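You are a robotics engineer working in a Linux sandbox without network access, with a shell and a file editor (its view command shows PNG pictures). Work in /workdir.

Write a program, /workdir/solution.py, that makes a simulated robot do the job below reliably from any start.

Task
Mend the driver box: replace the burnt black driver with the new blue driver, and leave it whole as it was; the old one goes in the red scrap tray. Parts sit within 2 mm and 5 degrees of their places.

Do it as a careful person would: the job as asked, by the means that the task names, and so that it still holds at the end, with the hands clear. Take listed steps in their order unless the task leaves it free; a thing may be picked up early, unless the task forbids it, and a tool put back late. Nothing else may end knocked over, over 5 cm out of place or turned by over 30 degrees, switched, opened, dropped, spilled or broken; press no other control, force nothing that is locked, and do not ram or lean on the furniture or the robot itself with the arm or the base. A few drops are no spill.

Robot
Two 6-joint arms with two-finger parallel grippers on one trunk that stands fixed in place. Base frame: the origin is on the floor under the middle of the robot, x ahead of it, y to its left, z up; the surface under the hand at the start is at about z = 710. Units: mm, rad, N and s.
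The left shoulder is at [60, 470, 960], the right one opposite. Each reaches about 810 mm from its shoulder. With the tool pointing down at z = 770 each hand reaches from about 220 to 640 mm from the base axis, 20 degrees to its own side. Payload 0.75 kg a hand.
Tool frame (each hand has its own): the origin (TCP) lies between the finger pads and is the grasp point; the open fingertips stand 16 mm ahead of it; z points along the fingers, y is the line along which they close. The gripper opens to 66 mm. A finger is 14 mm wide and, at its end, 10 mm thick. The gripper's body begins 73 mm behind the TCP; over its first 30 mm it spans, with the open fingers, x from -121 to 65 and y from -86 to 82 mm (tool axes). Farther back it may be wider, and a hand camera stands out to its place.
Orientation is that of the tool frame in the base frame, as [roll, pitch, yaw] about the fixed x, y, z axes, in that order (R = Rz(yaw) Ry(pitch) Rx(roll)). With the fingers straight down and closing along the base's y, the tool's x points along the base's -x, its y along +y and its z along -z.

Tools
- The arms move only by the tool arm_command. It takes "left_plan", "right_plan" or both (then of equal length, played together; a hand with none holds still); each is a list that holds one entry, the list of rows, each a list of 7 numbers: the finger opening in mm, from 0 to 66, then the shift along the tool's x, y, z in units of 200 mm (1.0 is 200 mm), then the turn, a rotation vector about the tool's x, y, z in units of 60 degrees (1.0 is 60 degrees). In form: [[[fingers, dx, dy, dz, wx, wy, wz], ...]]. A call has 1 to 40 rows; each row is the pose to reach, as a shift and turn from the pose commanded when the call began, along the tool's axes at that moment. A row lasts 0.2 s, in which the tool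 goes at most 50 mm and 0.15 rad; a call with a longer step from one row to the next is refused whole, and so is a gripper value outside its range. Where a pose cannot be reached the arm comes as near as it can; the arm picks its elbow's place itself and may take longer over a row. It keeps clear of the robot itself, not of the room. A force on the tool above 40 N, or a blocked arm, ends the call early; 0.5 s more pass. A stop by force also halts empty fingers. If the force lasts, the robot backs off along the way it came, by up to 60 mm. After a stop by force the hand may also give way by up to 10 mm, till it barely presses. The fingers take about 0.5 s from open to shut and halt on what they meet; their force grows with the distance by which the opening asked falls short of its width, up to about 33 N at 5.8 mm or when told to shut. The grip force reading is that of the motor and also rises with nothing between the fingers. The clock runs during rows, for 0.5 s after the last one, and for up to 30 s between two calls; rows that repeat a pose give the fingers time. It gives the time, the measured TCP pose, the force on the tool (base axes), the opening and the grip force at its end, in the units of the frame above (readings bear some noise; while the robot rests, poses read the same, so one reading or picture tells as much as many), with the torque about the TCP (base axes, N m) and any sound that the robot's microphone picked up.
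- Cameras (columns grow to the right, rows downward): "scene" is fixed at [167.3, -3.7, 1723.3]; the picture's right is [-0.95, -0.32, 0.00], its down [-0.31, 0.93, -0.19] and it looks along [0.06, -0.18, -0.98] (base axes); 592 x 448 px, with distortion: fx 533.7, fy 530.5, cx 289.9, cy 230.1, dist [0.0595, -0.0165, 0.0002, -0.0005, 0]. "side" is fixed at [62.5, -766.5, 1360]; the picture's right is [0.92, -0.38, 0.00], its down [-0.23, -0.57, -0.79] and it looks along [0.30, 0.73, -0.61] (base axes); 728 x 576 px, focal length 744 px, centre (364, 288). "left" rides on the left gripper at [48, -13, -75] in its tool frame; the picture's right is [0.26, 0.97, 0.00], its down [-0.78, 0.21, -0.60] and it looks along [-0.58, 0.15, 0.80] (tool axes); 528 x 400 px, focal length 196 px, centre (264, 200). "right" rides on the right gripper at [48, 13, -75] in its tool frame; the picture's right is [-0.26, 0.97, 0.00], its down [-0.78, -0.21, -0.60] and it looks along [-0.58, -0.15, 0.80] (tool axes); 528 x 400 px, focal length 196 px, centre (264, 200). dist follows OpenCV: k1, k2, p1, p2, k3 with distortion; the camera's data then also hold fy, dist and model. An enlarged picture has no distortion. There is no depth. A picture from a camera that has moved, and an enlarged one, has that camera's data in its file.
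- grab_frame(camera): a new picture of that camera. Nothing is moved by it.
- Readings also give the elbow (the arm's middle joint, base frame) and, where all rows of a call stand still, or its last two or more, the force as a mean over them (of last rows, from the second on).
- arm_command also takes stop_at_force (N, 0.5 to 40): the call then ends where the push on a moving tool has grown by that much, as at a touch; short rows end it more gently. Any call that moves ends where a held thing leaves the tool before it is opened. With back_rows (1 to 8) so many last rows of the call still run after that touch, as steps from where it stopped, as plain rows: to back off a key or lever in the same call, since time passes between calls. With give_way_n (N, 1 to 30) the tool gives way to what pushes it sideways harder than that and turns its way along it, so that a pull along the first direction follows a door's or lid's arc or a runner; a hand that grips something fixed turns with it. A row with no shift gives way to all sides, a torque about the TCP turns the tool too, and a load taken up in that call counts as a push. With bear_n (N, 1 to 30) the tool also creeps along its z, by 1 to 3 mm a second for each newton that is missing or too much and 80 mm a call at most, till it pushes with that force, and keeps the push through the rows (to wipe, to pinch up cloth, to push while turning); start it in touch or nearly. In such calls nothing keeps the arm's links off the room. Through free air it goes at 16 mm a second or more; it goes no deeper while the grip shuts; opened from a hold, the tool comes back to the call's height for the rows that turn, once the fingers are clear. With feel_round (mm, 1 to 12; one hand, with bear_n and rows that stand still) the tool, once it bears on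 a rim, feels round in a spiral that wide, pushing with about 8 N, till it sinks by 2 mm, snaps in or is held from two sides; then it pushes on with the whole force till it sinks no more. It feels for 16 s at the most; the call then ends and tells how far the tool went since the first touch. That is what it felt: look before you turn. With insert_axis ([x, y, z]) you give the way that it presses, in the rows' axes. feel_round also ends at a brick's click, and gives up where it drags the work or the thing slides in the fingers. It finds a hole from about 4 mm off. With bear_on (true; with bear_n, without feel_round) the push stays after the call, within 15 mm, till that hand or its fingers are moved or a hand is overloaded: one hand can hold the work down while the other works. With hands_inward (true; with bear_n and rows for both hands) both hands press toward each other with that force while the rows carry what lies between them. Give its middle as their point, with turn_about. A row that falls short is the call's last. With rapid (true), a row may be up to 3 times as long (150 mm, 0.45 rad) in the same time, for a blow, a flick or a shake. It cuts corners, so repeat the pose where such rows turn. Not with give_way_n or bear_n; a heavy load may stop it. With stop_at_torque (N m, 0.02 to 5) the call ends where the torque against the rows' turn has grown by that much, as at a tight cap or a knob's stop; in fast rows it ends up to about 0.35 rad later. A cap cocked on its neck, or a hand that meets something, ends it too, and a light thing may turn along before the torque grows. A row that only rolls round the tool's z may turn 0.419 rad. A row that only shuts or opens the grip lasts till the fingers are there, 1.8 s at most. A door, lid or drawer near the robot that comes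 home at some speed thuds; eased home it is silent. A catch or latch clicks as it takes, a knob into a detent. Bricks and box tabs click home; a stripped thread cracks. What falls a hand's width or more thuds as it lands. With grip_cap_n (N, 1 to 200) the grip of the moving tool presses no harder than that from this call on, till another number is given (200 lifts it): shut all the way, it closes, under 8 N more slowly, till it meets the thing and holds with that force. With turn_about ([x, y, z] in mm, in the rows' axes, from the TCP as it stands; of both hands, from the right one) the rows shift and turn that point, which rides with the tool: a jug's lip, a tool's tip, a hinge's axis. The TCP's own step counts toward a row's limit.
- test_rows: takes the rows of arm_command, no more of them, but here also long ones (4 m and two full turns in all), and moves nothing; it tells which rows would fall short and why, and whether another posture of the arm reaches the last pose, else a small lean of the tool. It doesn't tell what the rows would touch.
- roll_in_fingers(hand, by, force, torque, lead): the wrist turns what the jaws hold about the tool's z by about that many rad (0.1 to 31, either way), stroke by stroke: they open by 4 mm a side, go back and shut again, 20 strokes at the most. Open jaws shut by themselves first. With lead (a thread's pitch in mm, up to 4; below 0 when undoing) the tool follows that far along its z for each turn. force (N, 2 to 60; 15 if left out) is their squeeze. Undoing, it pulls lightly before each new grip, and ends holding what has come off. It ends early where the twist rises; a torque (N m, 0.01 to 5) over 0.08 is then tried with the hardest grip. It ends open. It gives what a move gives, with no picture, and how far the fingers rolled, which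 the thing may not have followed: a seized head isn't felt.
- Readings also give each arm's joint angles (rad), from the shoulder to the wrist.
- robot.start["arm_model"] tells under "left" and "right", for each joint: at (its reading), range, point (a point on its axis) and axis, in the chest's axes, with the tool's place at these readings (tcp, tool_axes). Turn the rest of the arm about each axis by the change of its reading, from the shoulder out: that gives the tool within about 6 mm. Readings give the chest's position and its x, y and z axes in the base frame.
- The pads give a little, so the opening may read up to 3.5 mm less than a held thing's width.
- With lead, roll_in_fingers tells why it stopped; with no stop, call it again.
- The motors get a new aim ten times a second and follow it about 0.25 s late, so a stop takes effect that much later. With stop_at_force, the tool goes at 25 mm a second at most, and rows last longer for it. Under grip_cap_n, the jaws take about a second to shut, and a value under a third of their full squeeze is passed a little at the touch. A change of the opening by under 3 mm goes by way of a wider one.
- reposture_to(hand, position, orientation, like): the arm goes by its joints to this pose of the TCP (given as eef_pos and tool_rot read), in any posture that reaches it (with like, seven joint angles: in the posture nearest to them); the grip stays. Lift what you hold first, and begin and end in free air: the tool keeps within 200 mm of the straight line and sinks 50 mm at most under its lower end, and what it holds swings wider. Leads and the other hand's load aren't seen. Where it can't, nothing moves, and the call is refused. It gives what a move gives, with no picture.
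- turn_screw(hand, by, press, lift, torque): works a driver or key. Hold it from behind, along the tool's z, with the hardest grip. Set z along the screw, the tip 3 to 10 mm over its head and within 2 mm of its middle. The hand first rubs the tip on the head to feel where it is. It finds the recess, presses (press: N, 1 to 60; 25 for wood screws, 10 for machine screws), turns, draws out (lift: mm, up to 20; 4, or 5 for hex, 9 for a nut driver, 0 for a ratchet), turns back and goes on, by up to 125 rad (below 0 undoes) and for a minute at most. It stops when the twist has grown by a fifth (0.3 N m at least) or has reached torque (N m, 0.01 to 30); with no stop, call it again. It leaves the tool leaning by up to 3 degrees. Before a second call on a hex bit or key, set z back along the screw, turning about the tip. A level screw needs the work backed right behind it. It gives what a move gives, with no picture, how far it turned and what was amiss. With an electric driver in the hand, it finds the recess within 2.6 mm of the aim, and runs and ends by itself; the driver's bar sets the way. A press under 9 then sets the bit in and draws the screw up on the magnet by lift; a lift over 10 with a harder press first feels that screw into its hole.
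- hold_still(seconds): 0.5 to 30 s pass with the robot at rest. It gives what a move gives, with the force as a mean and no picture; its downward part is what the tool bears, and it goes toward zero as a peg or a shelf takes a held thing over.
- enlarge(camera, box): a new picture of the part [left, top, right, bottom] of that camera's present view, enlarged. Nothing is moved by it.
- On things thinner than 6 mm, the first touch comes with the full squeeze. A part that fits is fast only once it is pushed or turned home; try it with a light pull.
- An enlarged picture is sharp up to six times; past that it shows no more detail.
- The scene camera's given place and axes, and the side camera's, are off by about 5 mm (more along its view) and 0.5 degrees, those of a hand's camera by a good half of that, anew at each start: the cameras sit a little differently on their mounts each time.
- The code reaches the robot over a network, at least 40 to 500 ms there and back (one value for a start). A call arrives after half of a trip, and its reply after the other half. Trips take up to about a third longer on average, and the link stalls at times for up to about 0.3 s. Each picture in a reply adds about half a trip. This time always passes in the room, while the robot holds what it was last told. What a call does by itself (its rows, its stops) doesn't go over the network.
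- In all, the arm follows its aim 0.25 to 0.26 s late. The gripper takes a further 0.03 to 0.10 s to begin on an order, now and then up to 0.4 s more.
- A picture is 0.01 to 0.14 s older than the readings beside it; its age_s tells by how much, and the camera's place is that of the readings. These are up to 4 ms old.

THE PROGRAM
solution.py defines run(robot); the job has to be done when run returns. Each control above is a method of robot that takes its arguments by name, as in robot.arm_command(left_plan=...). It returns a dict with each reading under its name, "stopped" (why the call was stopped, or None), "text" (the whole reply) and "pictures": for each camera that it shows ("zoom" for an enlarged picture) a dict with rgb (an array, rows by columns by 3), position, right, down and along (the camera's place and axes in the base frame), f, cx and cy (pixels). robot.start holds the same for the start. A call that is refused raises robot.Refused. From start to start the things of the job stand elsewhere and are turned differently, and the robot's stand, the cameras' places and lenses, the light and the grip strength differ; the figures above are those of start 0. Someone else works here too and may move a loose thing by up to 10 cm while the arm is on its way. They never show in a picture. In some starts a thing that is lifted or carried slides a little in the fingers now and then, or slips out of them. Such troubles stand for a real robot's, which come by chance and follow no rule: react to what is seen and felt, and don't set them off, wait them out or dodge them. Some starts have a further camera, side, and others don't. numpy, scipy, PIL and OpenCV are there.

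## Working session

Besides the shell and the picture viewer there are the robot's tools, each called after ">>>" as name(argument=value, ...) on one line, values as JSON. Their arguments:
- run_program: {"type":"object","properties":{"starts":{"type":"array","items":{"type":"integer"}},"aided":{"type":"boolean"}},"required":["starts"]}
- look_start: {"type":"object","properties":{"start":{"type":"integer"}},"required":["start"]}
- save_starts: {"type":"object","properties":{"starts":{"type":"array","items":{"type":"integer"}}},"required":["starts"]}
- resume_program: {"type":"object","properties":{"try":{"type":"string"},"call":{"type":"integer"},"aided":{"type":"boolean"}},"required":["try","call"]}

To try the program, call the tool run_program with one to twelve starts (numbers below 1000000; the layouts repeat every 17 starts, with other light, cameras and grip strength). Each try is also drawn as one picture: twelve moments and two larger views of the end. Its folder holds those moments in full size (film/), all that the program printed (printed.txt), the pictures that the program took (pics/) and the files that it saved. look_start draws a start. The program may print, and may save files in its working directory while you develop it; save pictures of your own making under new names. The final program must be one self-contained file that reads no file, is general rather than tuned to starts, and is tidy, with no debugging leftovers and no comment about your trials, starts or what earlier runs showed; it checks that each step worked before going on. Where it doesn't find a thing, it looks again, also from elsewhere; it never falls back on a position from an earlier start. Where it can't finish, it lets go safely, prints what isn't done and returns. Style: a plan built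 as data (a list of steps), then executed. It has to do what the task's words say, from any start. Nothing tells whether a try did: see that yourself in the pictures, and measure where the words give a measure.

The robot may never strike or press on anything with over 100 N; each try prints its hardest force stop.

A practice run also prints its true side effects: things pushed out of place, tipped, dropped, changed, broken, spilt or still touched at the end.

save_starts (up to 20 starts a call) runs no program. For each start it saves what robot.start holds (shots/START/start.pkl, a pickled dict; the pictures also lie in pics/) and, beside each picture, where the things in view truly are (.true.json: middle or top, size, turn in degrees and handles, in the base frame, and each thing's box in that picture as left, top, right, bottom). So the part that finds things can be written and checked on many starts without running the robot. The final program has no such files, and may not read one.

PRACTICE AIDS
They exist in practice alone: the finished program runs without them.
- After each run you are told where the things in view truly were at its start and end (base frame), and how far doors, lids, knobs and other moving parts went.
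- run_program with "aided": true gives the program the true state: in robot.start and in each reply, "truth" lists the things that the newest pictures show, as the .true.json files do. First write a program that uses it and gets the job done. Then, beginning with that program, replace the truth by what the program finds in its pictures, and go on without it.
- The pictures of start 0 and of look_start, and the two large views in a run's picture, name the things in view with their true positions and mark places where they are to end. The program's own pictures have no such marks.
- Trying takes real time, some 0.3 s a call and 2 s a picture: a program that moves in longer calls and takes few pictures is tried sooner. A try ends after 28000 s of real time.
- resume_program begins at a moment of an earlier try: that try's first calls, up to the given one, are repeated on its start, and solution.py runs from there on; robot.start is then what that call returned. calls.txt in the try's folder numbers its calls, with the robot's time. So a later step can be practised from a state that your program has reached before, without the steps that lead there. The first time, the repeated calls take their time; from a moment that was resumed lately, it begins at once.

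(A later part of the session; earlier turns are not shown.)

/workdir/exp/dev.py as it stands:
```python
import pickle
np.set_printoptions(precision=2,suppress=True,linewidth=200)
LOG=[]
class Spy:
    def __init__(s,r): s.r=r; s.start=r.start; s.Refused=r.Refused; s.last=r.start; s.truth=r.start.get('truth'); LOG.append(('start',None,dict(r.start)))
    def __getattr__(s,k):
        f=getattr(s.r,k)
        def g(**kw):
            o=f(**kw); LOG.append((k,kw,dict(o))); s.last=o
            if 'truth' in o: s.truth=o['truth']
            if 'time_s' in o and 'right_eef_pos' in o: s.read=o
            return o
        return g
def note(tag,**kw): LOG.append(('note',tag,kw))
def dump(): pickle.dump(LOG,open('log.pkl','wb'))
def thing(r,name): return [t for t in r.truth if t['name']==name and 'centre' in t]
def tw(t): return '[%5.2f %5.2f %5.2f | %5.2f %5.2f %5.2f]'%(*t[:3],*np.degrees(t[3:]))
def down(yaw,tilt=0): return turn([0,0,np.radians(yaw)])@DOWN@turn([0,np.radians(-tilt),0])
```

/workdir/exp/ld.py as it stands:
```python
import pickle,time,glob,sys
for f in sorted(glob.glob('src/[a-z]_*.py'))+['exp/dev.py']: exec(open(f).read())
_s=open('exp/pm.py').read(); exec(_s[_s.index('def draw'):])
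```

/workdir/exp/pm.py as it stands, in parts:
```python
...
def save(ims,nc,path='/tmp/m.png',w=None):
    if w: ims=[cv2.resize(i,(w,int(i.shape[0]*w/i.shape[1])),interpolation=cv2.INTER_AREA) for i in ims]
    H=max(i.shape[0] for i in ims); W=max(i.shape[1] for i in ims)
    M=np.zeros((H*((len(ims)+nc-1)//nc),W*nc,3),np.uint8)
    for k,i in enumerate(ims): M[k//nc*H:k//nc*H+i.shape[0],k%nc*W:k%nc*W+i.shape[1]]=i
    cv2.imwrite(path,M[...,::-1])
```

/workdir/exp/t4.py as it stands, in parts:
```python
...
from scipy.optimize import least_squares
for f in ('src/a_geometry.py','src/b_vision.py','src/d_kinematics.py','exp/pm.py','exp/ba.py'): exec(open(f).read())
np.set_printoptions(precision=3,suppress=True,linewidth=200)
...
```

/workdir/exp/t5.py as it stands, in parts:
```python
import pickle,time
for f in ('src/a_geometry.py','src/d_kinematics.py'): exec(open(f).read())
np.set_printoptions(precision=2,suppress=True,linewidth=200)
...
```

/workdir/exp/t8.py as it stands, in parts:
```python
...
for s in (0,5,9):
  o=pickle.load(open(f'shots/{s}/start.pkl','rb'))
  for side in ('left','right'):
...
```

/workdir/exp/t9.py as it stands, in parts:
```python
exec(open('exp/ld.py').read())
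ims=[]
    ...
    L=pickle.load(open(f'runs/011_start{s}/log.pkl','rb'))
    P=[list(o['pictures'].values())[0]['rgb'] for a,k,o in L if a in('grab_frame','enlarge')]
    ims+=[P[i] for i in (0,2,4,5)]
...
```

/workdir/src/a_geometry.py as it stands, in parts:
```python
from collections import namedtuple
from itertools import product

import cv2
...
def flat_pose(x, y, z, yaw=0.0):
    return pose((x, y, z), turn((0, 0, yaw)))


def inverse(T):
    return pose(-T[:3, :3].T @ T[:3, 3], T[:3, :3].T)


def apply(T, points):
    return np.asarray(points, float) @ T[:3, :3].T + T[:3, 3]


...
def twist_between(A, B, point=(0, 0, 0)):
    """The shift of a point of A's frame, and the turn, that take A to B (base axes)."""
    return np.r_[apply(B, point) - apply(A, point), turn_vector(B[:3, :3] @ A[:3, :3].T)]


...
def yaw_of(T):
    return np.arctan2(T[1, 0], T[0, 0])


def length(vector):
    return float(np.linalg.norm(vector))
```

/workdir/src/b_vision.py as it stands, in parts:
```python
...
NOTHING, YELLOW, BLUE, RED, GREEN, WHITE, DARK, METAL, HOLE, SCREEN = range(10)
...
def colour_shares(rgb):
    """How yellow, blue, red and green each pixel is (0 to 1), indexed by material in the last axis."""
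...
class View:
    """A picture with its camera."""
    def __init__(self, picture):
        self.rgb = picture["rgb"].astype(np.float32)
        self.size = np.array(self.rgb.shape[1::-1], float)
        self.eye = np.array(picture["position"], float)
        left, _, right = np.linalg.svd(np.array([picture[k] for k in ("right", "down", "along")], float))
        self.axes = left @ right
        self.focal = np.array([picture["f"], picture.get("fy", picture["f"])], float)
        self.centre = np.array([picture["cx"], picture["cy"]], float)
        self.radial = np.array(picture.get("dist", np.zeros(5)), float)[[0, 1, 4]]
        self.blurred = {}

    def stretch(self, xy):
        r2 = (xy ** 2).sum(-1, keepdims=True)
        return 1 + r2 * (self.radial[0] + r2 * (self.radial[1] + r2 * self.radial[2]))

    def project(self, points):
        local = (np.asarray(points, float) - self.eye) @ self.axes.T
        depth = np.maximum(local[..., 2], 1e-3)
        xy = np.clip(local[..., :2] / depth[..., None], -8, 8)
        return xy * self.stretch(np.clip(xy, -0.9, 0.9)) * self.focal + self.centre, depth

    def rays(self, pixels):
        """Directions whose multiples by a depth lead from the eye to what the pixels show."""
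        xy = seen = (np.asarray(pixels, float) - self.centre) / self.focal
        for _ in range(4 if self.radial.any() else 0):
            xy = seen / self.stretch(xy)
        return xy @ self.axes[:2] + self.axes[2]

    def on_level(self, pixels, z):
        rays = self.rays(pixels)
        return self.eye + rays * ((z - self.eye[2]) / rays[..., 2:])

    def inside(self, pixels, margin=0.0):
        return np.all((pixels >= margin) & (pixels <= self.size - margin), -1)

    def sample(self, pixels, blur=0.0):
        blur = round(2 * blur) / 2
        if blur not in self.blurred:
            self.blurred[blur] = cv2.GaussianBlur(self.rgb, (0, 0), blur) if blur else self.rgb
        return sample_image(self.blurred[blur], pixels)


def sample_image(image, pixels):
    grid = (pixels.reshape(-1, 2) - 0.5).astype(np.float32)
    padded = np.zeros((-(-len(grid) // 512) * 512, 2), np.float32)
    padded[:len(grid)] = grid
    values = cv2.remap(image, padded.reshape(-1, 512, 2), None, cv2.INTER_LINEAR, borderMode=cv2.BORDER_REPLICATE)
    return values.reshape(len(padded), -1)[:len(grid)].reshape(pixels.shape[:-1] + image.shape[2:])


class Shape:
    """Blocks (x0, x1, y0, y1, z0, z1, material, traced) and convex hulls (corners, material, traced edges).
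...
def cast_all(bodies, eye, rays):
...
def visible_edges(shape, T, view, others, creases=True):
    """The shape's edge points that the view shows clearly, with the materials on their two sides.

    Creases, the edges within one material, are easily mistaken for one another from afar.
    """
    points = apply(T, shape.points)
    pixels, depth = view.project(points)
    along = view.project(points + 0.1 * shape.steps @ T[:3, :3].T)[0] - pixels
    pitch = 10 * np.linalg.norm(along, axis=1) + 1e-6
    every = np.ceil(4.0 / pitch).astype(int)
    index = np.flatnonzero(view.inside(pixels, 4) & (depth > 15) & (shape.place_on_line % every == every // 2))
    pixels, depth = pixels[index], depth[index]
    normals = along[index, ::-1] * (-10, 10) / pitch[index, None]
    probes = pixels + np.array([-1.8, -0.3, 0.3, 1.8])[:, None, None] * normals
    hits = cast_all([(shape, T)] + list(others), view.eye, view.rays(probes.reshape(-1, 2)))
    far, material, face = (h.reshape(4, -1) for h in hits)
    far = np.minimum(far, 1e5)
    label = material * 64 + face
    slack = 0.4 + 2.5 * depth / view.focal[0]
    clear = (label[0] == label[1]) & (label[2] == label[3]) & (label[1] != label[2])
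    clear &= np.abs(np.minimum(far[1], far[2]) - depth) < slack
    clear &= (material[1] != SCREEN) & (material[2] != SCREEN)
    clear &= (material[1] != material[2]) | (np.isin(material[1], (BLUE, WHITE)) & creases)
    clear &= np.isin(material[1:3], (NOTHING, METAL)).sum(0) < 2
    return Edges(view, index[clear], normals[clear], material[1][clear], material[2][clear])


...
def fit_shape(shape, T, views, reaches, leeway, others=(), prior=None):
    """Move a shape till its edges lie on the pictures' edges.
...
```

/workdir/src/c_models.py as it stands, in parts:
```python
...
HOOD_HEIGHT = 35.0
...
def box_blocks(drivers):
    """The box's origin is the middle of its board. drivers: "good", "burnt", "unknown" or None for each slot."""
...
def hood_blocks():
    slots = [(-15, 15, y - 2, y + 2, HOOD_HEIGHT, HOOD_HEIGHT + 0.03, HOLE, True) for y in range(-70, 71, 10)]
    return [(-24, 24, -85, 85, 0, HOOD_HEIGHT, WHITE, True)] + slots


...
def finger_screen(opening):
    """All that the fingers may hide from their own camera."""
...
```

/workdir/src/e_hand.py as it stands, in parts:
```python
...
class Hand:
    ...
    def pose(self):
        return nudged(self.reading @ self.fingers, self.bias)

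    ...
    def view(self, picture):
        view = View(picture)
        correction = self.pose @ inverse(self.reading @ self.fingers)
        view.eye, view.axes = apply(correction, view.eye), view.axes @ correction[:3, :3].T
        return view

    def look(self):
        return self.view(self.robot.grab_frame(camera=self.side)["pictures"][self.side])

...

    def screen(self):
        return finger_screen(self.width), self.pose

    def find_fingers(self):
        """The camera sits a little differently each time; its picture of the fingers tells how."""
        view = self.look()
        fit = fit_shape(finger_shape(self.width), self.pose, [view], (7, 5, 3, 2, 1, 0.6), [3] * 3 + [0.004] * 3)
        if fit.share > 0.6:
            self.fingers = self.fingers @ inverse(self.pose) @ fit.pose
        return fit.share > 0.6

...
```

View /tmp/m.png

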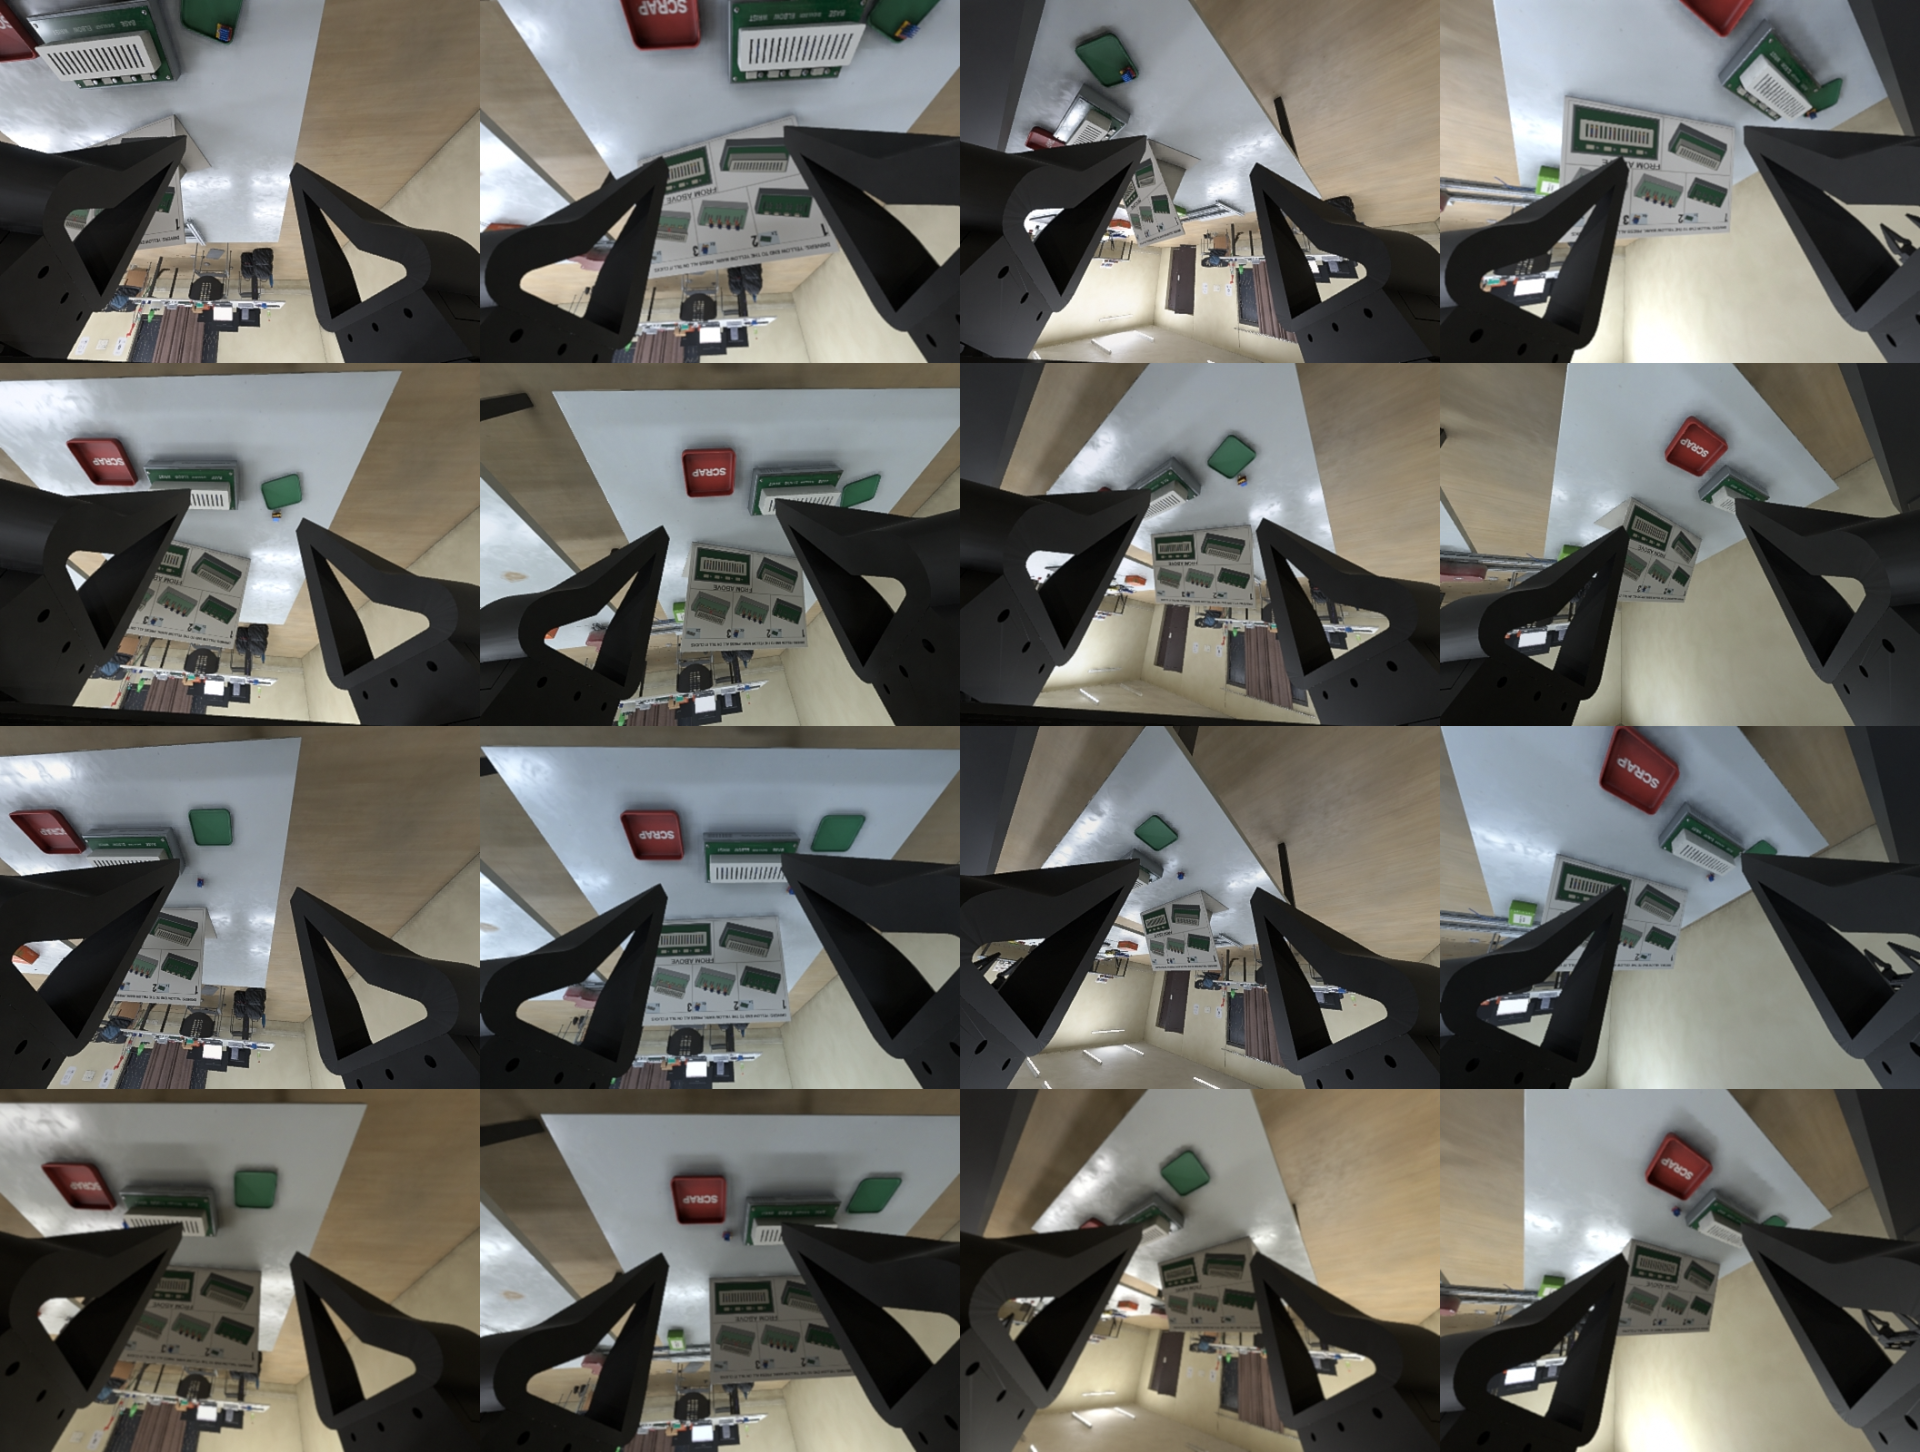

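```bash
cd /workdir && cat > exp/t10.py <<'EOF'
exec(open('exp/ld.py').read())
import json
ims=[];G=[]
for s,cam in ((2,'side'),(8,'side'),(10,'side'),(1,'scene'),(19,'scene'),(28,'side')):
    o=pickle.load(open(f'shots/{s}/start.pkl','rb')); v=View(o['pictures'][cam])
    t=[t for t in json.load(open(f'shots/{s}/pics/000_{cam}.true.json'))['things'] if t['name']=='leaflet']
    if not t: continue
    t=t[0]; print(t)
    T=flat_pose(*t['centre'][:2],710,np.radians(t['yaw']+90))
    u,h=np.meshgrid(np.arange(230,-230,-1.),np.arange(320,-20,-1.)); X=np.stack([-96+h*np.sin(.468),u,h*np.cos(.468)],-1)
    im=v.sample(v.project(apply(T,X))[0]); g=colour_shares(im)[...,GREEN]
    im=im.astype(np.uint8).copy()
    for k in range(-200,201,50): cv2.line(im,(230-k,0),(230-k,340),(255,0,0),1)
    for k in range(0,301,50): cv2.line(im,(0,320-k),(460,320-k),(255,0,0),1)
    ims+=[im,np.repeat((255*g).astype(np.uint8)[...,None],3,2)]
save(ims,4)
EOF
python3 exp/t10.py
```

```text
{'name': 'leaflet', 'centre': [660.0, -89.0, 843.0], 'size': [420.0, 193.0, 265.0], 'yaw': -92.0, 'tilt': 0, 'foot_top_z': [710.0, 975.0], 'box': [375, 336, 697, 576]}
{'name': 'leaflet', 'centre': [735.0, -41.0, 843.0], 'size': [420.0, 193.0, 265.0], 'yaw': -94.0, 'tilt': 0, 'foot_top_z': [710.0, 975.0], 'box': [27, 0, 369, 252]}
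{'name': 'leaflet', 'centre': [660.0, -89.0, 843.0], 'size': [420.0, 193.0, 265.0], 'yaw': -92.0, 'tilt': 0, 'foot_top_z': [710.0, 975.0], 'box': [249, -4, 512, 156]}
```

View /tmp/m.png

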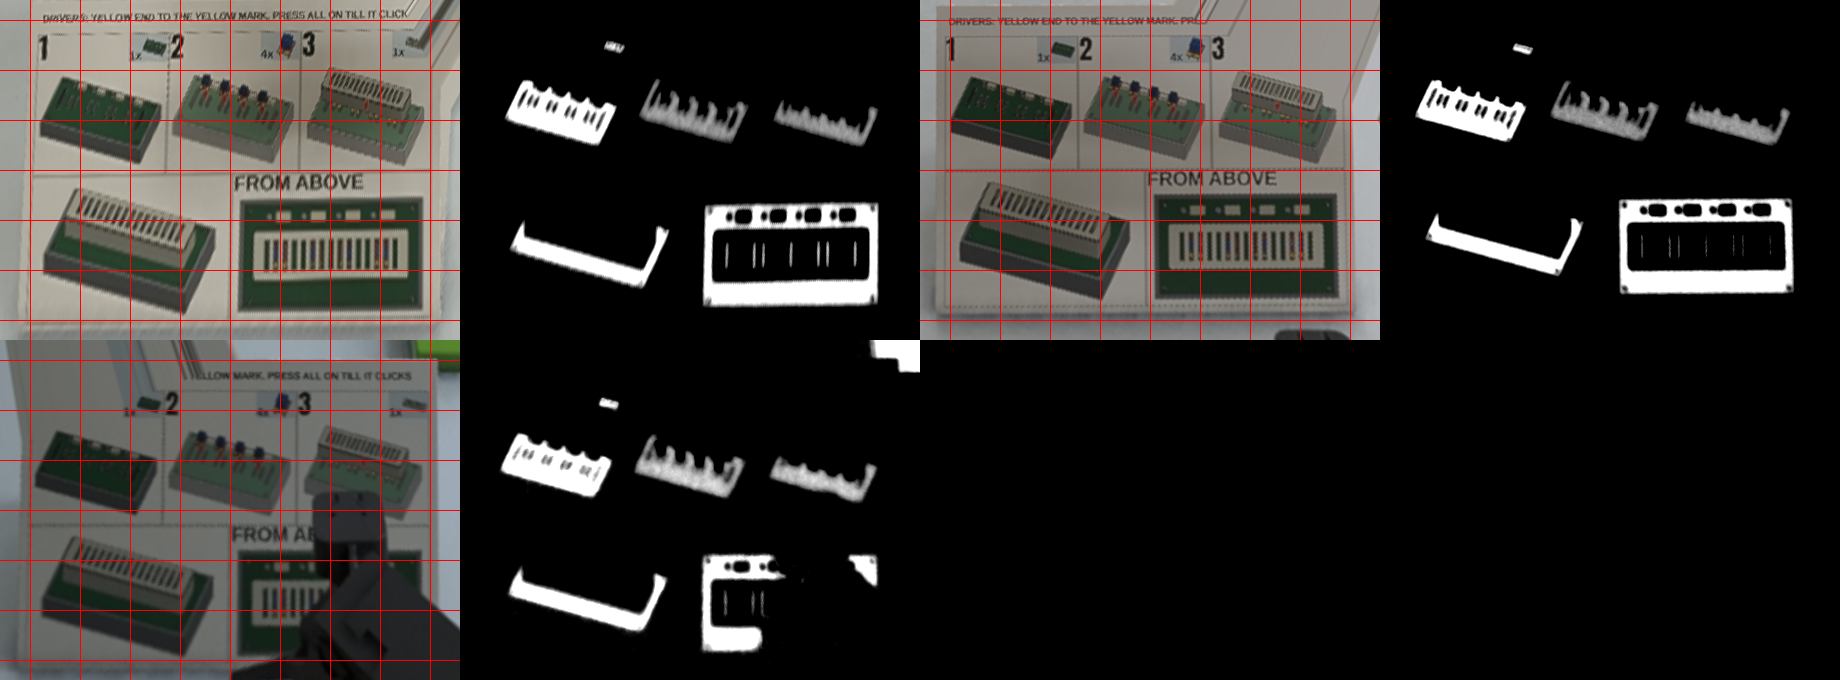

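```bash
cd /workdir && python3 - <<'EOF'
s=open('src/b_vision.py').read()
s=s.replace('''        self.blurred = {}

''','''        self.blurred = {}
        self.screens = []

    def carried(self, T):
        """The same picture with its camera moved by T."""
        view = copy(self)
        view.eye, view.axes = apply(T, self.eye), self.axes @ T[:3, :3].T
        view.screens = [(shape, T @ place) for shape, place in self.screens]
        return view

    def unhidden(self, bodies=()):
        """1 for each pixel that shows neither the camera's own fingers nor one of the bodies."""
        bodies = self.screens + list(bodies)
        if not bodies:
            return np.ones(self.rgb.shape[:2], np.float32)
        columns, rows = np.meshgrid(*(np.arange(2.0, n, 4.0) for n in self.size))
        depth = cast_all(bodies, self.eye, self.rays(np.stack([columns.ravel(), rows.ravel()], 1)))[0]
        free = np.isinf(depth).reshape(rows.shape).astype(np.float32)
        return cv2.resize(free, self.rgb.shape[1::-1], interpolation=cv2.INTER_LINEAR).round()

''')
s=s.replace("cast_all([(shape, T)] + list(others), view.eye","cast_all([(shape, T)] + view.screens + list(others), view.eye")
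s+='''Pattern = namedtuple("Pattern", "colour points weights")


def pattern(colour, coloured, plain, spacing=12.0):
    """Strokes (strings of points) on a thing that have a colour, and strokes on or by it that lack it."""
    groups = []
    for strokes in (coloured, plain):
        legs = [(a, b) for stroke in strokes for a, b in zip(np.array(stroke, float), np.array(stroke[1:], float))]
        groups.append(np.vstack([np.linspace(a, b, int(length(b - a) / spacing) + 1, False) for a, b in legs]))
    weights = [np.full(len(group), sign / len(group)) for group, sign in zip(groups, (1, -1))]
    return Pattern(colour, np.vstack(groups), np.concatenate(weights))


def find_pattern(wanted, views, z, middle, reach, yaws, hidden_by=(), count=1, cell=5.0):
    """The best places (score up to 1, pose) for a pattern that stands at the height z within reach of middle."""
    margin = int(np.linalg.norm(wanted.points[:, :2], axis=1).max() / cell) + 2
    xs, ys = (m + cell * np.arange(-int(r / cell) - margin, int(r / cell) + margin + 1) for m, r in zip(middle, reach))
    grid = np.stack(np.meshgrid(xs, ys, [0.0], indexing="ij"), -1)[:, :, 0]
    layers = []
    for view in views:
        free = view.unhidden(hidden_by)
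        layers.append(np.dstack([colour_shares(view.rgb)[..., wanted.colour] * free, free]))
    heights, level_of = np.unique(np.round(wanted.points[:, 2] / 7) * 7, return_inverse=True)
    maps = []
    for height in heights:
        total = 0
        for view, layer in zip(views, layers):
            pixels, depth = view.project(grid + (0, 0, z + height))
            total = total + sample_image(layer, pixels) * (view.inside(pixels) & (depth > 20))[..., None]
        maps.append(cv2.GaussianBlur(total[..., 0] / np.maximum(total[..., 1], 1), (0, 0), 0.8))
    nx, ny = len(xs) - 2 * margin, len(ys) - 2 * margin
    scores = np.zeros((len(yaws), nx, ny), np.float32)
    for score, yaw in zip(scores, yaws):
        cells = np.round(apply(flat_pose(0, 0, 0, yaw), wanted.points)[:, :2] / cell).astype(int) + margin
        for (i, j), level, weight in zip(cells, level_of, wanted.weights):
            score += weight * maps[level][i:i + nx, j:j + ny]
    found = []
    for _ in range(count):
        k, i, j = np.unravel_index(scores.argmax(), scores.shape)
        found.append((float(scores[k, i, j]), flat_pose(xs[margin + i], ys[margin + j], z, yaws[k])))
        scores[:, max(0, i - margin // 2):i + margin // 2, max(0, j - margin // 2):j + margin // 2] = -1
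    return found


def blue_spots(view, z, hidden_by=()):
    """Where (at the height z) the view shows something as blue and as large as a heat sink, and how surely."""
    blue = colour_shares(view.rgb)[..., BLUE] * view.unhidden(hidden_by)
    patches = cv2.morphologyEx((blue > 0.3).astype(np.uint8), cv2.MORPH_CLOSE, np.ones((3, 3), np.uint8))
    count, labels, _, middles = cv2.connectedComponentsWithStats(patches)
    amounts = np.bincount(labels.ravel(), blue.ravel(), count)
    spots = []
    for middle, amount in zip(middles[1:] + 0.5, amounts[1:]):
        point = view.on_level(middle, z)
        depth = view.project(point)[1]
        area = amount * depth ** 3 / length(point - view.eye) / view.focal.prod()
        if depth > 20 and 15 < area < 900:
            spots.append((min(1.0, area / 120), point))
    return spots


'''
open('src/b_vision.py','w').write(s)
s=open('src/a_geometry.py').read()
s=s.replace("from itertools import product\n","from copy import copy\nfrom itertools import product\n")
open('src/a_geometry.py','w').write(s)
s=open('src/e_hand.py').read()
s=s.replace('''        correction = self.pose @ inverse(self.reading @ self.fingers)
        view.eye, view.axes = apply(correction, view.eye), view.axes @ correction[:3, :3].T
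        return view
''','''        view.screens = [(finger_screen(self.width), self.reading @ self.fingers)]
        return view.carried(self.pose @ inverse(self.reading @ self.fingers))
''')
s=s.replace('''    def screen(self):
        return finger_screen(self.width), self.pose

''','')
s=s.replace('''        view = self.look()
        fit = fit_shape(finger_shape''','''        view = self.look()
        view.screens = []
        fit = fit_shape(finger_shape''')
open('src/e_hand.py','w').write(s)
s=open('src/c_models.py').read()
s=s.rstrip()+'''
CLOSED_BOX = Shape(box_blocks([None] * 4) + hood_blocks())


def ring(x, y, z):
    return [(x, y, z), (-x, y, z), (-x, -y, z), (x, -y, z), (x, y, z)]


def on_leaflet(*points):
    """Points of the leaflet's sheet, each given by how far it is to the left and up from the middle of its foot."""
    return [(up * np.sin(LEAFLET_LEAN), left, up * np.cos(LEAFLET_LEAN)) for left, up in points]


LEAFLET_LEAN = 0.468
BOX_PATTERN = pattern(GREEN, [[(28, -90, 0), (-45, -90, 0), (-45, 90, 0), (28, 90, 0)], [(-32, -85, 0), (-32, 85, 0)],
                              [(47, -90, 0), (47, 90, 0)]],
                      [ring(60, 105, 0), ring(14, 76, HOOD_HEIGHT), [(38, -62, 7), (38, 60, 7)]])
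SCRAP_PATTERN = pattern(RED, [ring(44, 49, 25), ring(30, 35, 14)], [ring(60, 65, 25), ring(60, 65, 0)], 8.0)
SPARES_PATTERN = pattern(GREEN, [ring(35, 40, 7), ring(20, 25, 7)], [ring(47, 52, 7)], 8.0)
LEAFLET_PATTERN = pattern(
    GREEN, [on_leaflet((178, 215), (90, 188)), on_leaflet((165, 232), (85, 212)), on_leaflet((42, 212), (-46, 187)),
            on_leaflet((-88, 207), (-178, 183)), on_leaflet((174, 82), (48, 43), (28, 86)),
            on_leaflet((-18, 29), (-183, 29), (-183, 104), (-18, 104), (-18, 29))],
    [on_leaflet((195, 150), (-195, 150)), on_leaflet((195, 285), (-195, 285)), on_leaflet((3, 15), (3, 130)),
     on_leaflet((155, 110), (55, 82)), on_leaflet((-35, 66), (-170, 66)), on_leaflet((190, 45), (90, 15)),
     on_leaflet((200, 20), (200, 270)), on_leaflet((-202, 20), (-202, 270))])
LEAFLET = Shape(hulls=[(np.array([(x, y, z) for x, z in ((-12, 0), (134, 285), (200, 0)) for y in (-220, 220)]),
                        SCREEN, [])])


'''
open('src/c_models.py','w').write(s)
EOF
cat > exp/t11.py <<'EOF'
exec(open('exp/ld.py').read())
import json
ims=[]
def tru(s):
    T={}
    for f in glob.glob(f'shots/{s}/pics/*.true.json')+glob.glob(f'shots/{s+17}/pics/*.true.json'):
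        for t in json.load(open(f))['things']:
            if 'centre' in t and not(t['name']=='blue driver' and t['centre'][2]>750): T[t['name']]=t
    return T
for s in (0,1,2,4,6,7,9,10,11,13,15,16):
    L=pickle.load(open(f'runs/011_start{s}/log.pkl','rb')); V=[]; t=tru(s); Tb=flat_pose(*t['stepper driver box']['centre'][:2],752)
    for i,(a,tag,k) in enumerate(L):
        if a=='note' and tag in('look','scene'):
            v=View(list(L[i-1][2]['pictures'].values())[0]); v.tcp=None
            if tag=='look': v.tcp=k['reading']@pose((3.7,0,-1.5)); v.screens=[(finger_screen(k['w']),v.tcp)]
            V.append(v)
    print('start',s); R=[]
    for v in V:
        t0=time.time()
        c=find_pattern(BOX_PATTERN,[v],752,(420,0),(250,350),np.radians(np.arange(-180,180,6)),count=2,cell=6)
        t1=time.time()
        fs=[fit_shape(CLOSED_BOX,T,[v],(16,12,8,5,3,2),[15]*3+[.08]*3) for sc,T in c]
        print('  ',' | '.join('%.2f %s yaw %4.0f fit %.2f n %3d'%(sc,np.round(T[:2,3]-Tb[:2,3]),np.degrees(yaw_of(T)),f.share,f.count) for (sc,T),f in zip(c,fs)),tw(twist_between(Tb,fs[0].pose)),'' if v.tcp is None else np.round(apply(Tb@inverse(fs[0].pose),v.tcp[:3,3])-v.tcp[:3,3]),'%.1f %.1f'%(t1-t0,time.time()-t1))
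EOF
python3 exp/t11.py
```

```text
start 0
   0.33 [-77. 126.] yaw -180 fit 0.36 n  36 | 0.32 [  1. 126.] yaw    0 fit 0.30 n 113 [-77.04 128.65  9.53 | -0.81 -2.29 -176.07] [ -72. -340.   -6.] 0.4 0.2
   0.54 [-11.   6.] yaw    6 fit 0.84 n 306 | 0.40 [-83.   0.] yaw -180 fit 0.90 n  71 [-11.25  4.19  0.92 |  0.43  0.18  2.83] [ 4. -2.  0.] 0.3 0.2
   0.26 [-47. 120.] yaw -156 fit 0.10 n  17 | 0.26 [ -5. 216.] yaw  -24 fit 0.11 n  14 [-42.23 116.07 -1.10 | -1.47 -0.04 -159.97] [-120. -655.    3.] 0.3 0.2
   0.50 [-11.   0.] yaw    6 fit 0.83 n 107 | 0.44 [-17.  78.] yaw    6 fit 0.42 n  30 [-9.78 -4.62  5.70 |  0.07 -4.55  2.53] [19.  4. -6.] 0.3 0.2
   0.54 [ 1. 12.] yaw    0 fit 0.99 n 333 | 0.45 [-71.   6.] yaw -180 fit 0.25 n  91 [ 2.46  9.97  8.71 |  0.18 -0.95  0.15]  0.3 0.2
start 1
   0.43 [19. 12.] yaw    6 fit 0.89 n  16 | 0.29 [-53.   6.] yaw -174 fit 0.21 n  36 [19.25  9.60 -0.23 |  0.90 -0.10  4.16] [-1.  7. -3.] 0.3 0.2
   0.53 [ 7. 18.] yaw    0 fit 0.94 n  90 | 0.36 [ -5. 144.] yaw   12 fit 0.62 n  20 [ 1.90 14.23 11.25 |  2.13  1.06 -0.10] [-7. -4. -9.] 0.3 0.2
   0.26 [193. -36.] yaw -162 fit 0.22 n   8 | 0.24 [-17. 180.] yaw   18 fit 0.15 n  11 [196.21 -39.29 10.23 |  0.47 -1.30 -159.82] [ 334. -930.   -1.] 0.4 0.1
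   0.45 [25.  6.] yaw   -6 fit 0.85 n  23 | 0.27 [-53.  12.] yaw  174 fit 0.11 n   7 [17.87  8.07  6.24 |  0.51 -1.49 -1.43] [ -4. -10.   1.] 0.4 0.2
   0.49 [-11.  -6.] yaw    6 fit 0.76 n 175 | 0.42 [-83.  -6.] yaw -180 fit 0.21 n  54 [-7.29 -5.61 -0.50 | -2.05 -1.46 -0.13]  0.4 0.1
start 2
   0.46 [-1.  4.] yaw    6 fit 0.94 n 290 | 0.41 [-73.   4.] yaw -180 fit 0.26 n  97 [-0.26  5.13  3.29 |  0.92  0.65  0.73] [-1.  0. -7.] 0.3 0.2
   0.52 [-13.  -2.] yaw    0 fit 0.88 n 295 | 0.39 [-91.  -8.] yaw -180 fit 0.26 n  88 [-13.84 -4.04  3.81 | -2.27 -0.34  0.59] [ 14.  -7. -10.] 0.3 0.2
   0.34 [281. -32.] yaw  -30 fit 0.41 n  11 | 0.32 [ 251. -146.] yaw   -6 fit 0.44 n  19 [279.67 -33.81  1.16 |  0.68 -0.04 -30.38] [-428. -185.   -4.] 0.3 0.1
   0.48 [-7. 10.] yaw    0 fit 0.83 n  50 | 0.40 [-13. 100.] yaw    6 fit 0.35 n  14 [-8.31  8.94  3.00 |  0.56 -0.57  0.88] [ 6. -6.  1.] 0.3 0.1
   0.52 [-7. -2.] yaw    0 fit 0.87 n 304 | 0.40 [-85.  -2.] yaw -180 fit 0.24 n  84 [-7.69 -2.72 -2.45 | -0.40 -1.25  0.16]  0.2 0.1
start 4
   0.34 [313.   4.] yaw  -48 fit 0.56 n  15 | 0.34 [-11.  28.] yaw   -6 fit 0.96 n 324 [311.71  2.81 -1.23 |  0.56 -0.11 -48.44] [-346. -300.    2.] 0.3 0.2
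   0.48 [ -5. -32.] yaw    6 fit 0.94 n 370 | 0.41 [-77. -38.] yaw -174 fit 0.71 n  80 [-0.75 -26.79 -16.75 | -3.29 -0.03  2.85] [-7. 10.  8.] 0.3 0.2
   0.39 [253.   4.] yaw  -54 fit 0.35 n  13 | 0.26 [319.  46.] yaw  -54 fit 0.54 n  19 [257.07  2.14 -0.73 |  1.15 -0.46 -55.10] [-431. -361.    0.] 0.3 0.1
   0.41 [-23. -44.] yaw    6 fit 0.78 n  66 | 0.36 [-95. -56.] yaw -174 fit 0.18 n  45 [-19.72 -31.01 -22.50 | -5.29 -0.43  3.53] [ 3.  5. -7.] 0.3 0.2
   0.55 [ 1. -8.] yaw    0 fit 0.90 n 302 | 0.38 [-77.  -8.] yaw -180 fit 0.23 n  86 [ 0.03 -6.51  4.93 | -0.26  0.12 -0.29]  0.3 0.2
start 6
   0.42 [-5. 20.] yaw    0 fit 0.90 n  98 | 0.30 [-83.  14.] yaw -180 fit 0.21 n  62 [-0.19 16.55 -11.80 |  1.80 -0.98  0.91] [ 7. -5. 10.] 0.3 0.2
   0.48 [  7. -28.] yaw    6 fit 0.80 n  48 | 0.37 [13. 56.] yaw   -6 fit 0.38 n   9 [ 9.29 -29.25 -2.23 | -4.57 -3.83 -0.27] [11.  6. -4.] 0.4 0.2
   0.38 [ 211. -118.] yaw  -18 fit 0.45 n  13 | 0.34 [ 139. -118.] yaw  162 fit 0.35 n   7 [212.80 -117.93  6.33 | -0.27 -0.17 -18.25] [-324.  -19.   -3.] 0.3 0.1
   0.32 [-29. -40.] yaw    6 fit 0.53 n   9 | 0.28 [ 187. -232.] yaw  -12 fit 0.62 n  20 [-30.69 -37.82  0.44 | -0.03  0.93  4.76] [-1. 49. -3.] 0.4 0.2
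   0.45 [-5.  2.] yaw -180 fit 0.95 n 262 | 0.28 [73.  2.] yaw    0 fit 0.22 n  74 [-3.13  4.93  6.70 | -0.06 -0.89 179.10]  0.3 0.2
start 7
   0.46 [-3. 18.] yaw   -6 fit 0.94 n 145 | 0.36 [-81.  18.] yaw -180 fit 0.22 n  91 [ 0.08 10.16 -6.69 |  1.20  0.24 -0.42] [-3. -5.  1.] 0.3 0.2
   0.53 [-3. 12.] yaw    0 fit 0.94 n 183 | 0.38 [-81.  12.] yaw -180 fit 0.18 n  81 [-3.75 13.16  4.25 |  1.73  1.30  0.84] [-5. -3. -3.] 0.3 0.2
   0.35 [177.  48.] yaw  -24 fit 0.32 n  10 | 0.29 [207. 114.] yaw  -24 fit 0.31 n  11 [171.30 47.13  2.00 |  1.23 -0.34 -26.12] [-299. -200.   -6.] 0.3 0.1
   0.52 [ 9. 12.] yaw    0 fit 0.95 n  41 | 0.36 [-15. 126.] yaw   24 fit 0.18 n   3 [ 3.67  3.39 14.84 |  0.31 -2.20 -0.30] [ 8. -2. -9.] 0.4 0.2
   0.60 [-3.  0.] yaw    0 fit 0.76 n 279 | 0.45 [-75.   0.] yaw -180 fit 0.16 n  73 [-3.44  1.56  8.95 |  0.38 -0.11  0.27]  0.3 0.2
start 9
   0.38 [-17.  18.] yaw   -6 fit 0.83 n  54 | 0.32 [  1. 150.] yaw  -12 fit 0.13 n  17 [-16.27 15.05 -9.39 |  2.82  0.26 -3.06] [ 3. -8. -3.] 0.4 0.2
   0.46 [25.  6.] yaw    6 fit 0.96 n 101 | 0.28 [-47.  12.] yaw -180 fit 0.14 n  25 [18.73  5.08 14.91 | -1.24  0.18  0.84] [-21.  -8. -18.] 0.3 0.2
   0.32 [169.  72.] yaw   -6 fit 0.32 n  10 | 0.29 [-17. 162.] yaw  -12 fit 0.09 n   4 [166.58 73.38  0.03 |  2.24 -0.90 -8.74] [-209. -115.   -7.] 0.3 0.1
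   0.42 [ 13. -18.] yaw    0 fit 1.00 n  36 | 0.31 [151. 144.] yaw  174 fit 0.18 n  12 [15.12 -12.24 -5.98 | -1.84 -0.43  0.09] [-13.   4.  -1.] 0.3 0.1
   0.55 [ 1. -6.] yaw -180 fit 0.96 n 277 | 0.30 [73.  0.] yaw    0 fit 0.22 n  61 [ 2.76 -1.50  7.82 | -0.27  1.32 -179.90]  0.3 0.2
start 10
   0.47 [ 9. -6.] yaw    0 fit 0.96 n 203 | 0.39 [-69.  -6.] yaw -180 fit 0.20 n  67 [ 5.37 -3.95  4.61 |  0.13 -0.85  0.32] [-1.  5. -3.] 0.3 0.2
   0.45 [  3. -36.] yaw    6 fit 0.95 n  79 | 0.36 [-9. 30.] yaw   12 fit 0.63 n  50 [10.23 -33.25 -20.93 | -5.37 -1.34  2.12] [-12.   9.   0.] 0.3 0.2
   0.45 [3. 6.] yaw    6 fit 0.82 n  32 | 0.35 [ 201. -216.] yaw  174 fit 0.28 n  15 [ 0.34  8.60  7.06 |  1.42 -1.37  0.71] [  9.  -1. -11.] 0.3 0.2
   0.44 [-45. -66.] yaw    6 fit 0.81 n  17 | 0.38 [-117.  -72.] yaw -174 fit 0.21 n  18 [-42.91 -67.49 -1.72 | -0.62  1.98  5.43] [-0. 73. -5.] 0.3 0.1
   0.49 [ 3. -6.] yaw -180 fit 0.88 n 193 | 0.33 [-69. 108.] yaw  168 fit 0.08 n   8 [ 6.55 -20.07 27.28 | -4.60 -6.27 -178.31]  0.2 0.1
start 11
   0.37 [-5. 16.] yaw   -6 fit 0.82 n  56 | 0.27 [-17. 148.] yaw   12 fit 0.26 n  40 [-4.59 12.56 -2.16 |  0.13  1.26 -1.24] [ -6. -15.  -2.] 0.3 0.2
   0.50 [13. -2.] yaw    0 fit 0.97 n  62 | 0.38 [  7. 100.] yaw    6 fit 0.62 n  13 [11.02 -3.54  9.22 | -0.88 -2.06  0.14] [-1. -0. -6.] 0.3 0.2
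   0.29 [211. -62.] yaw   -6 fit 0.50 n  26 | 0.26 [139. -68.] yaw  174 fit 0.13 n   6 [204.11 -72.54 10.09 | -0.80 -0.38 -3.66] [-228.   45.   -2.] 0.3 0.1
   0.34 [  7. -20.] yaw   -6 fit 0.92 n  22 | 0.30 [175. -92.] yaw -174 fit 0.31 n  10 [ 5.71 -11.16 -6.43 | -2.62 -1.17 -1.07] [ 6. -4. -5.] 0.3 0.1
   0.43 [-5.  4.] yaw -180 fit 0.85 n 212 | 0.27 [-35. 130.] yaw -156 fit 0.14 n  28 [-4.00  0.20  6.47 | -0.48  1.31 -179.64]  0.3 0.1
start 13
   0.41 [ 7. 26.] yaw    6 fit 0.91 n  21 | 0.32 [-71.  20.] yaw -180 fit 0.23 n  55 [ 5.56 23.27 -3.69 |  3.63  0.22  3.60] [ 11.   4. -15.] 0.2 0.2
   0.46 [1. 2.] yaw   -6 fit 0.95 n 123 | 0.34 [ -5. 116.] yaw    6 fit 0.52 n  33 [ 1.61  1.26  4.12 |  0.12  1.09 -0.10] [-7. -1. -7.] 0.2 0.1
   0.34 [ 175. -136.] yaw -174 fit 0.17 n   3 | 0.28 [199.  14.] yaw  156 fit 0.31 n   5 [177.80 -131.81 -6.61 | -0.41  2.70 -174.31] [  428. -1073.   -14.] 0.2 0.1
   0.47 [ 1. -4.] yaw    0 fit 0.88 n  28 | 0.34 [-29. 104.] yaw   24 fit 0.23 n   5 [ 3.09 -2.06 -1.65 |  0.36 -0.26 -0.08] [-1.  4.  4.] 0.2 0.1
   0.62 [-11.  -4.] yaw    0 fit 0.84 n 198 | 0.44 [-83.  -4.] yaw -180 fit 0.20 n  50 [-9.39 -4.29  1.50 | -1.80 -2.13 -0.62]  0.2 0.1
start 15
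   0.40 [  5. -24.] yaw    6 fit 0.54 n 141 | 0.36 [239. 210.] yaw  -18 fit 0.40 n  23 [ 0.22 -19.47  6.49 |  2.37  2.45  3.12] [  3.  34. -20.] 0.3 0.1
   0.48 [ -7. -18.] yaw    6 fit 0.86 n 262 | 0.38 [-79. -30.] yaw -174 fit 0.23 n  90 [-1.90 -20.07 -8.37 | -3.38 -0.25  5.49] [-7.  8.  2.] 0.3 0.2
   0.37 [245. -24.] yaw    6 fit 0.38 n  26 | 0.37 [287. 192.] yaw  -18 fit 0.42 n  14 [246.41 -23.94  5.11 |  0.68  0.67  3.99] [-219.   47.  -14.] 0.3 0.1
   0.49 [-19. -24.] yaw    6 fit 0.92 n  72 | 0.41 [-103.   12.] yaw -174 fit 0.24 n  45 [-17.55 -21.37 -13.15 | -5.04 -1.00  5.12] [ -2.   1. -10.] 0.3 0.2
   0.56 [-7. -6.] yaw    0 fit 0.84 n  63 | 0.41 [191.  18.] yaw   -6 fit 0.39 n  17 [-12.72 -12.83 16.64 | -2.31 -1.53 -1.07]  0.2 0.1
start 16
   0.35 [277. 156.] yaw  -18 fit 0.38 n  19 | 0.32 [  1. 126.] yaw    0 fit 0.21 n  79 [277.79 163.58 -2.62 | -0.11 -0.38 -16.01] [-286. -245.    5.] 0.3 0.2
   0.60 [13.  6.] yaw    0 fit 0.90 n 356 | 0.46 [  7. 102.] yaw    6 fit 0.35 n 134 [14.20  4.90 -3.22 | -0.38 -3.08  1.36] [-2. -7.  3.] 0.3 0.2
   0.36 [265. -48.] yaw    6 fit 0.38 n  22 | 0.35 [277.  96.] yaw  -18 fit 0.37 n  13 [271.54 -40.99 -8.20 |  1.72  1.47  6.16] [-229.   77.  -12.] 0.3 0.1
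   0.52 [  1. -18.] yaw    0 fit 0.83 n  95 | 0.44 [-71.  36.] yaw -180 fit 0.28 n  34 [ 3.08 -14.17 -4.72 | -0.98 -5.26  1.47] [15.  9.  0.] 0.3 0.2
   0.50 [ -5. -12.] yaw    0 fit 0.94 n 217 | 0.41 [241. -66.] yaw -180 fit 0.37 n  92 [-7.73 -8.52  3.84 | -0.03  0.04 -0.36]  0.2 0.1
```

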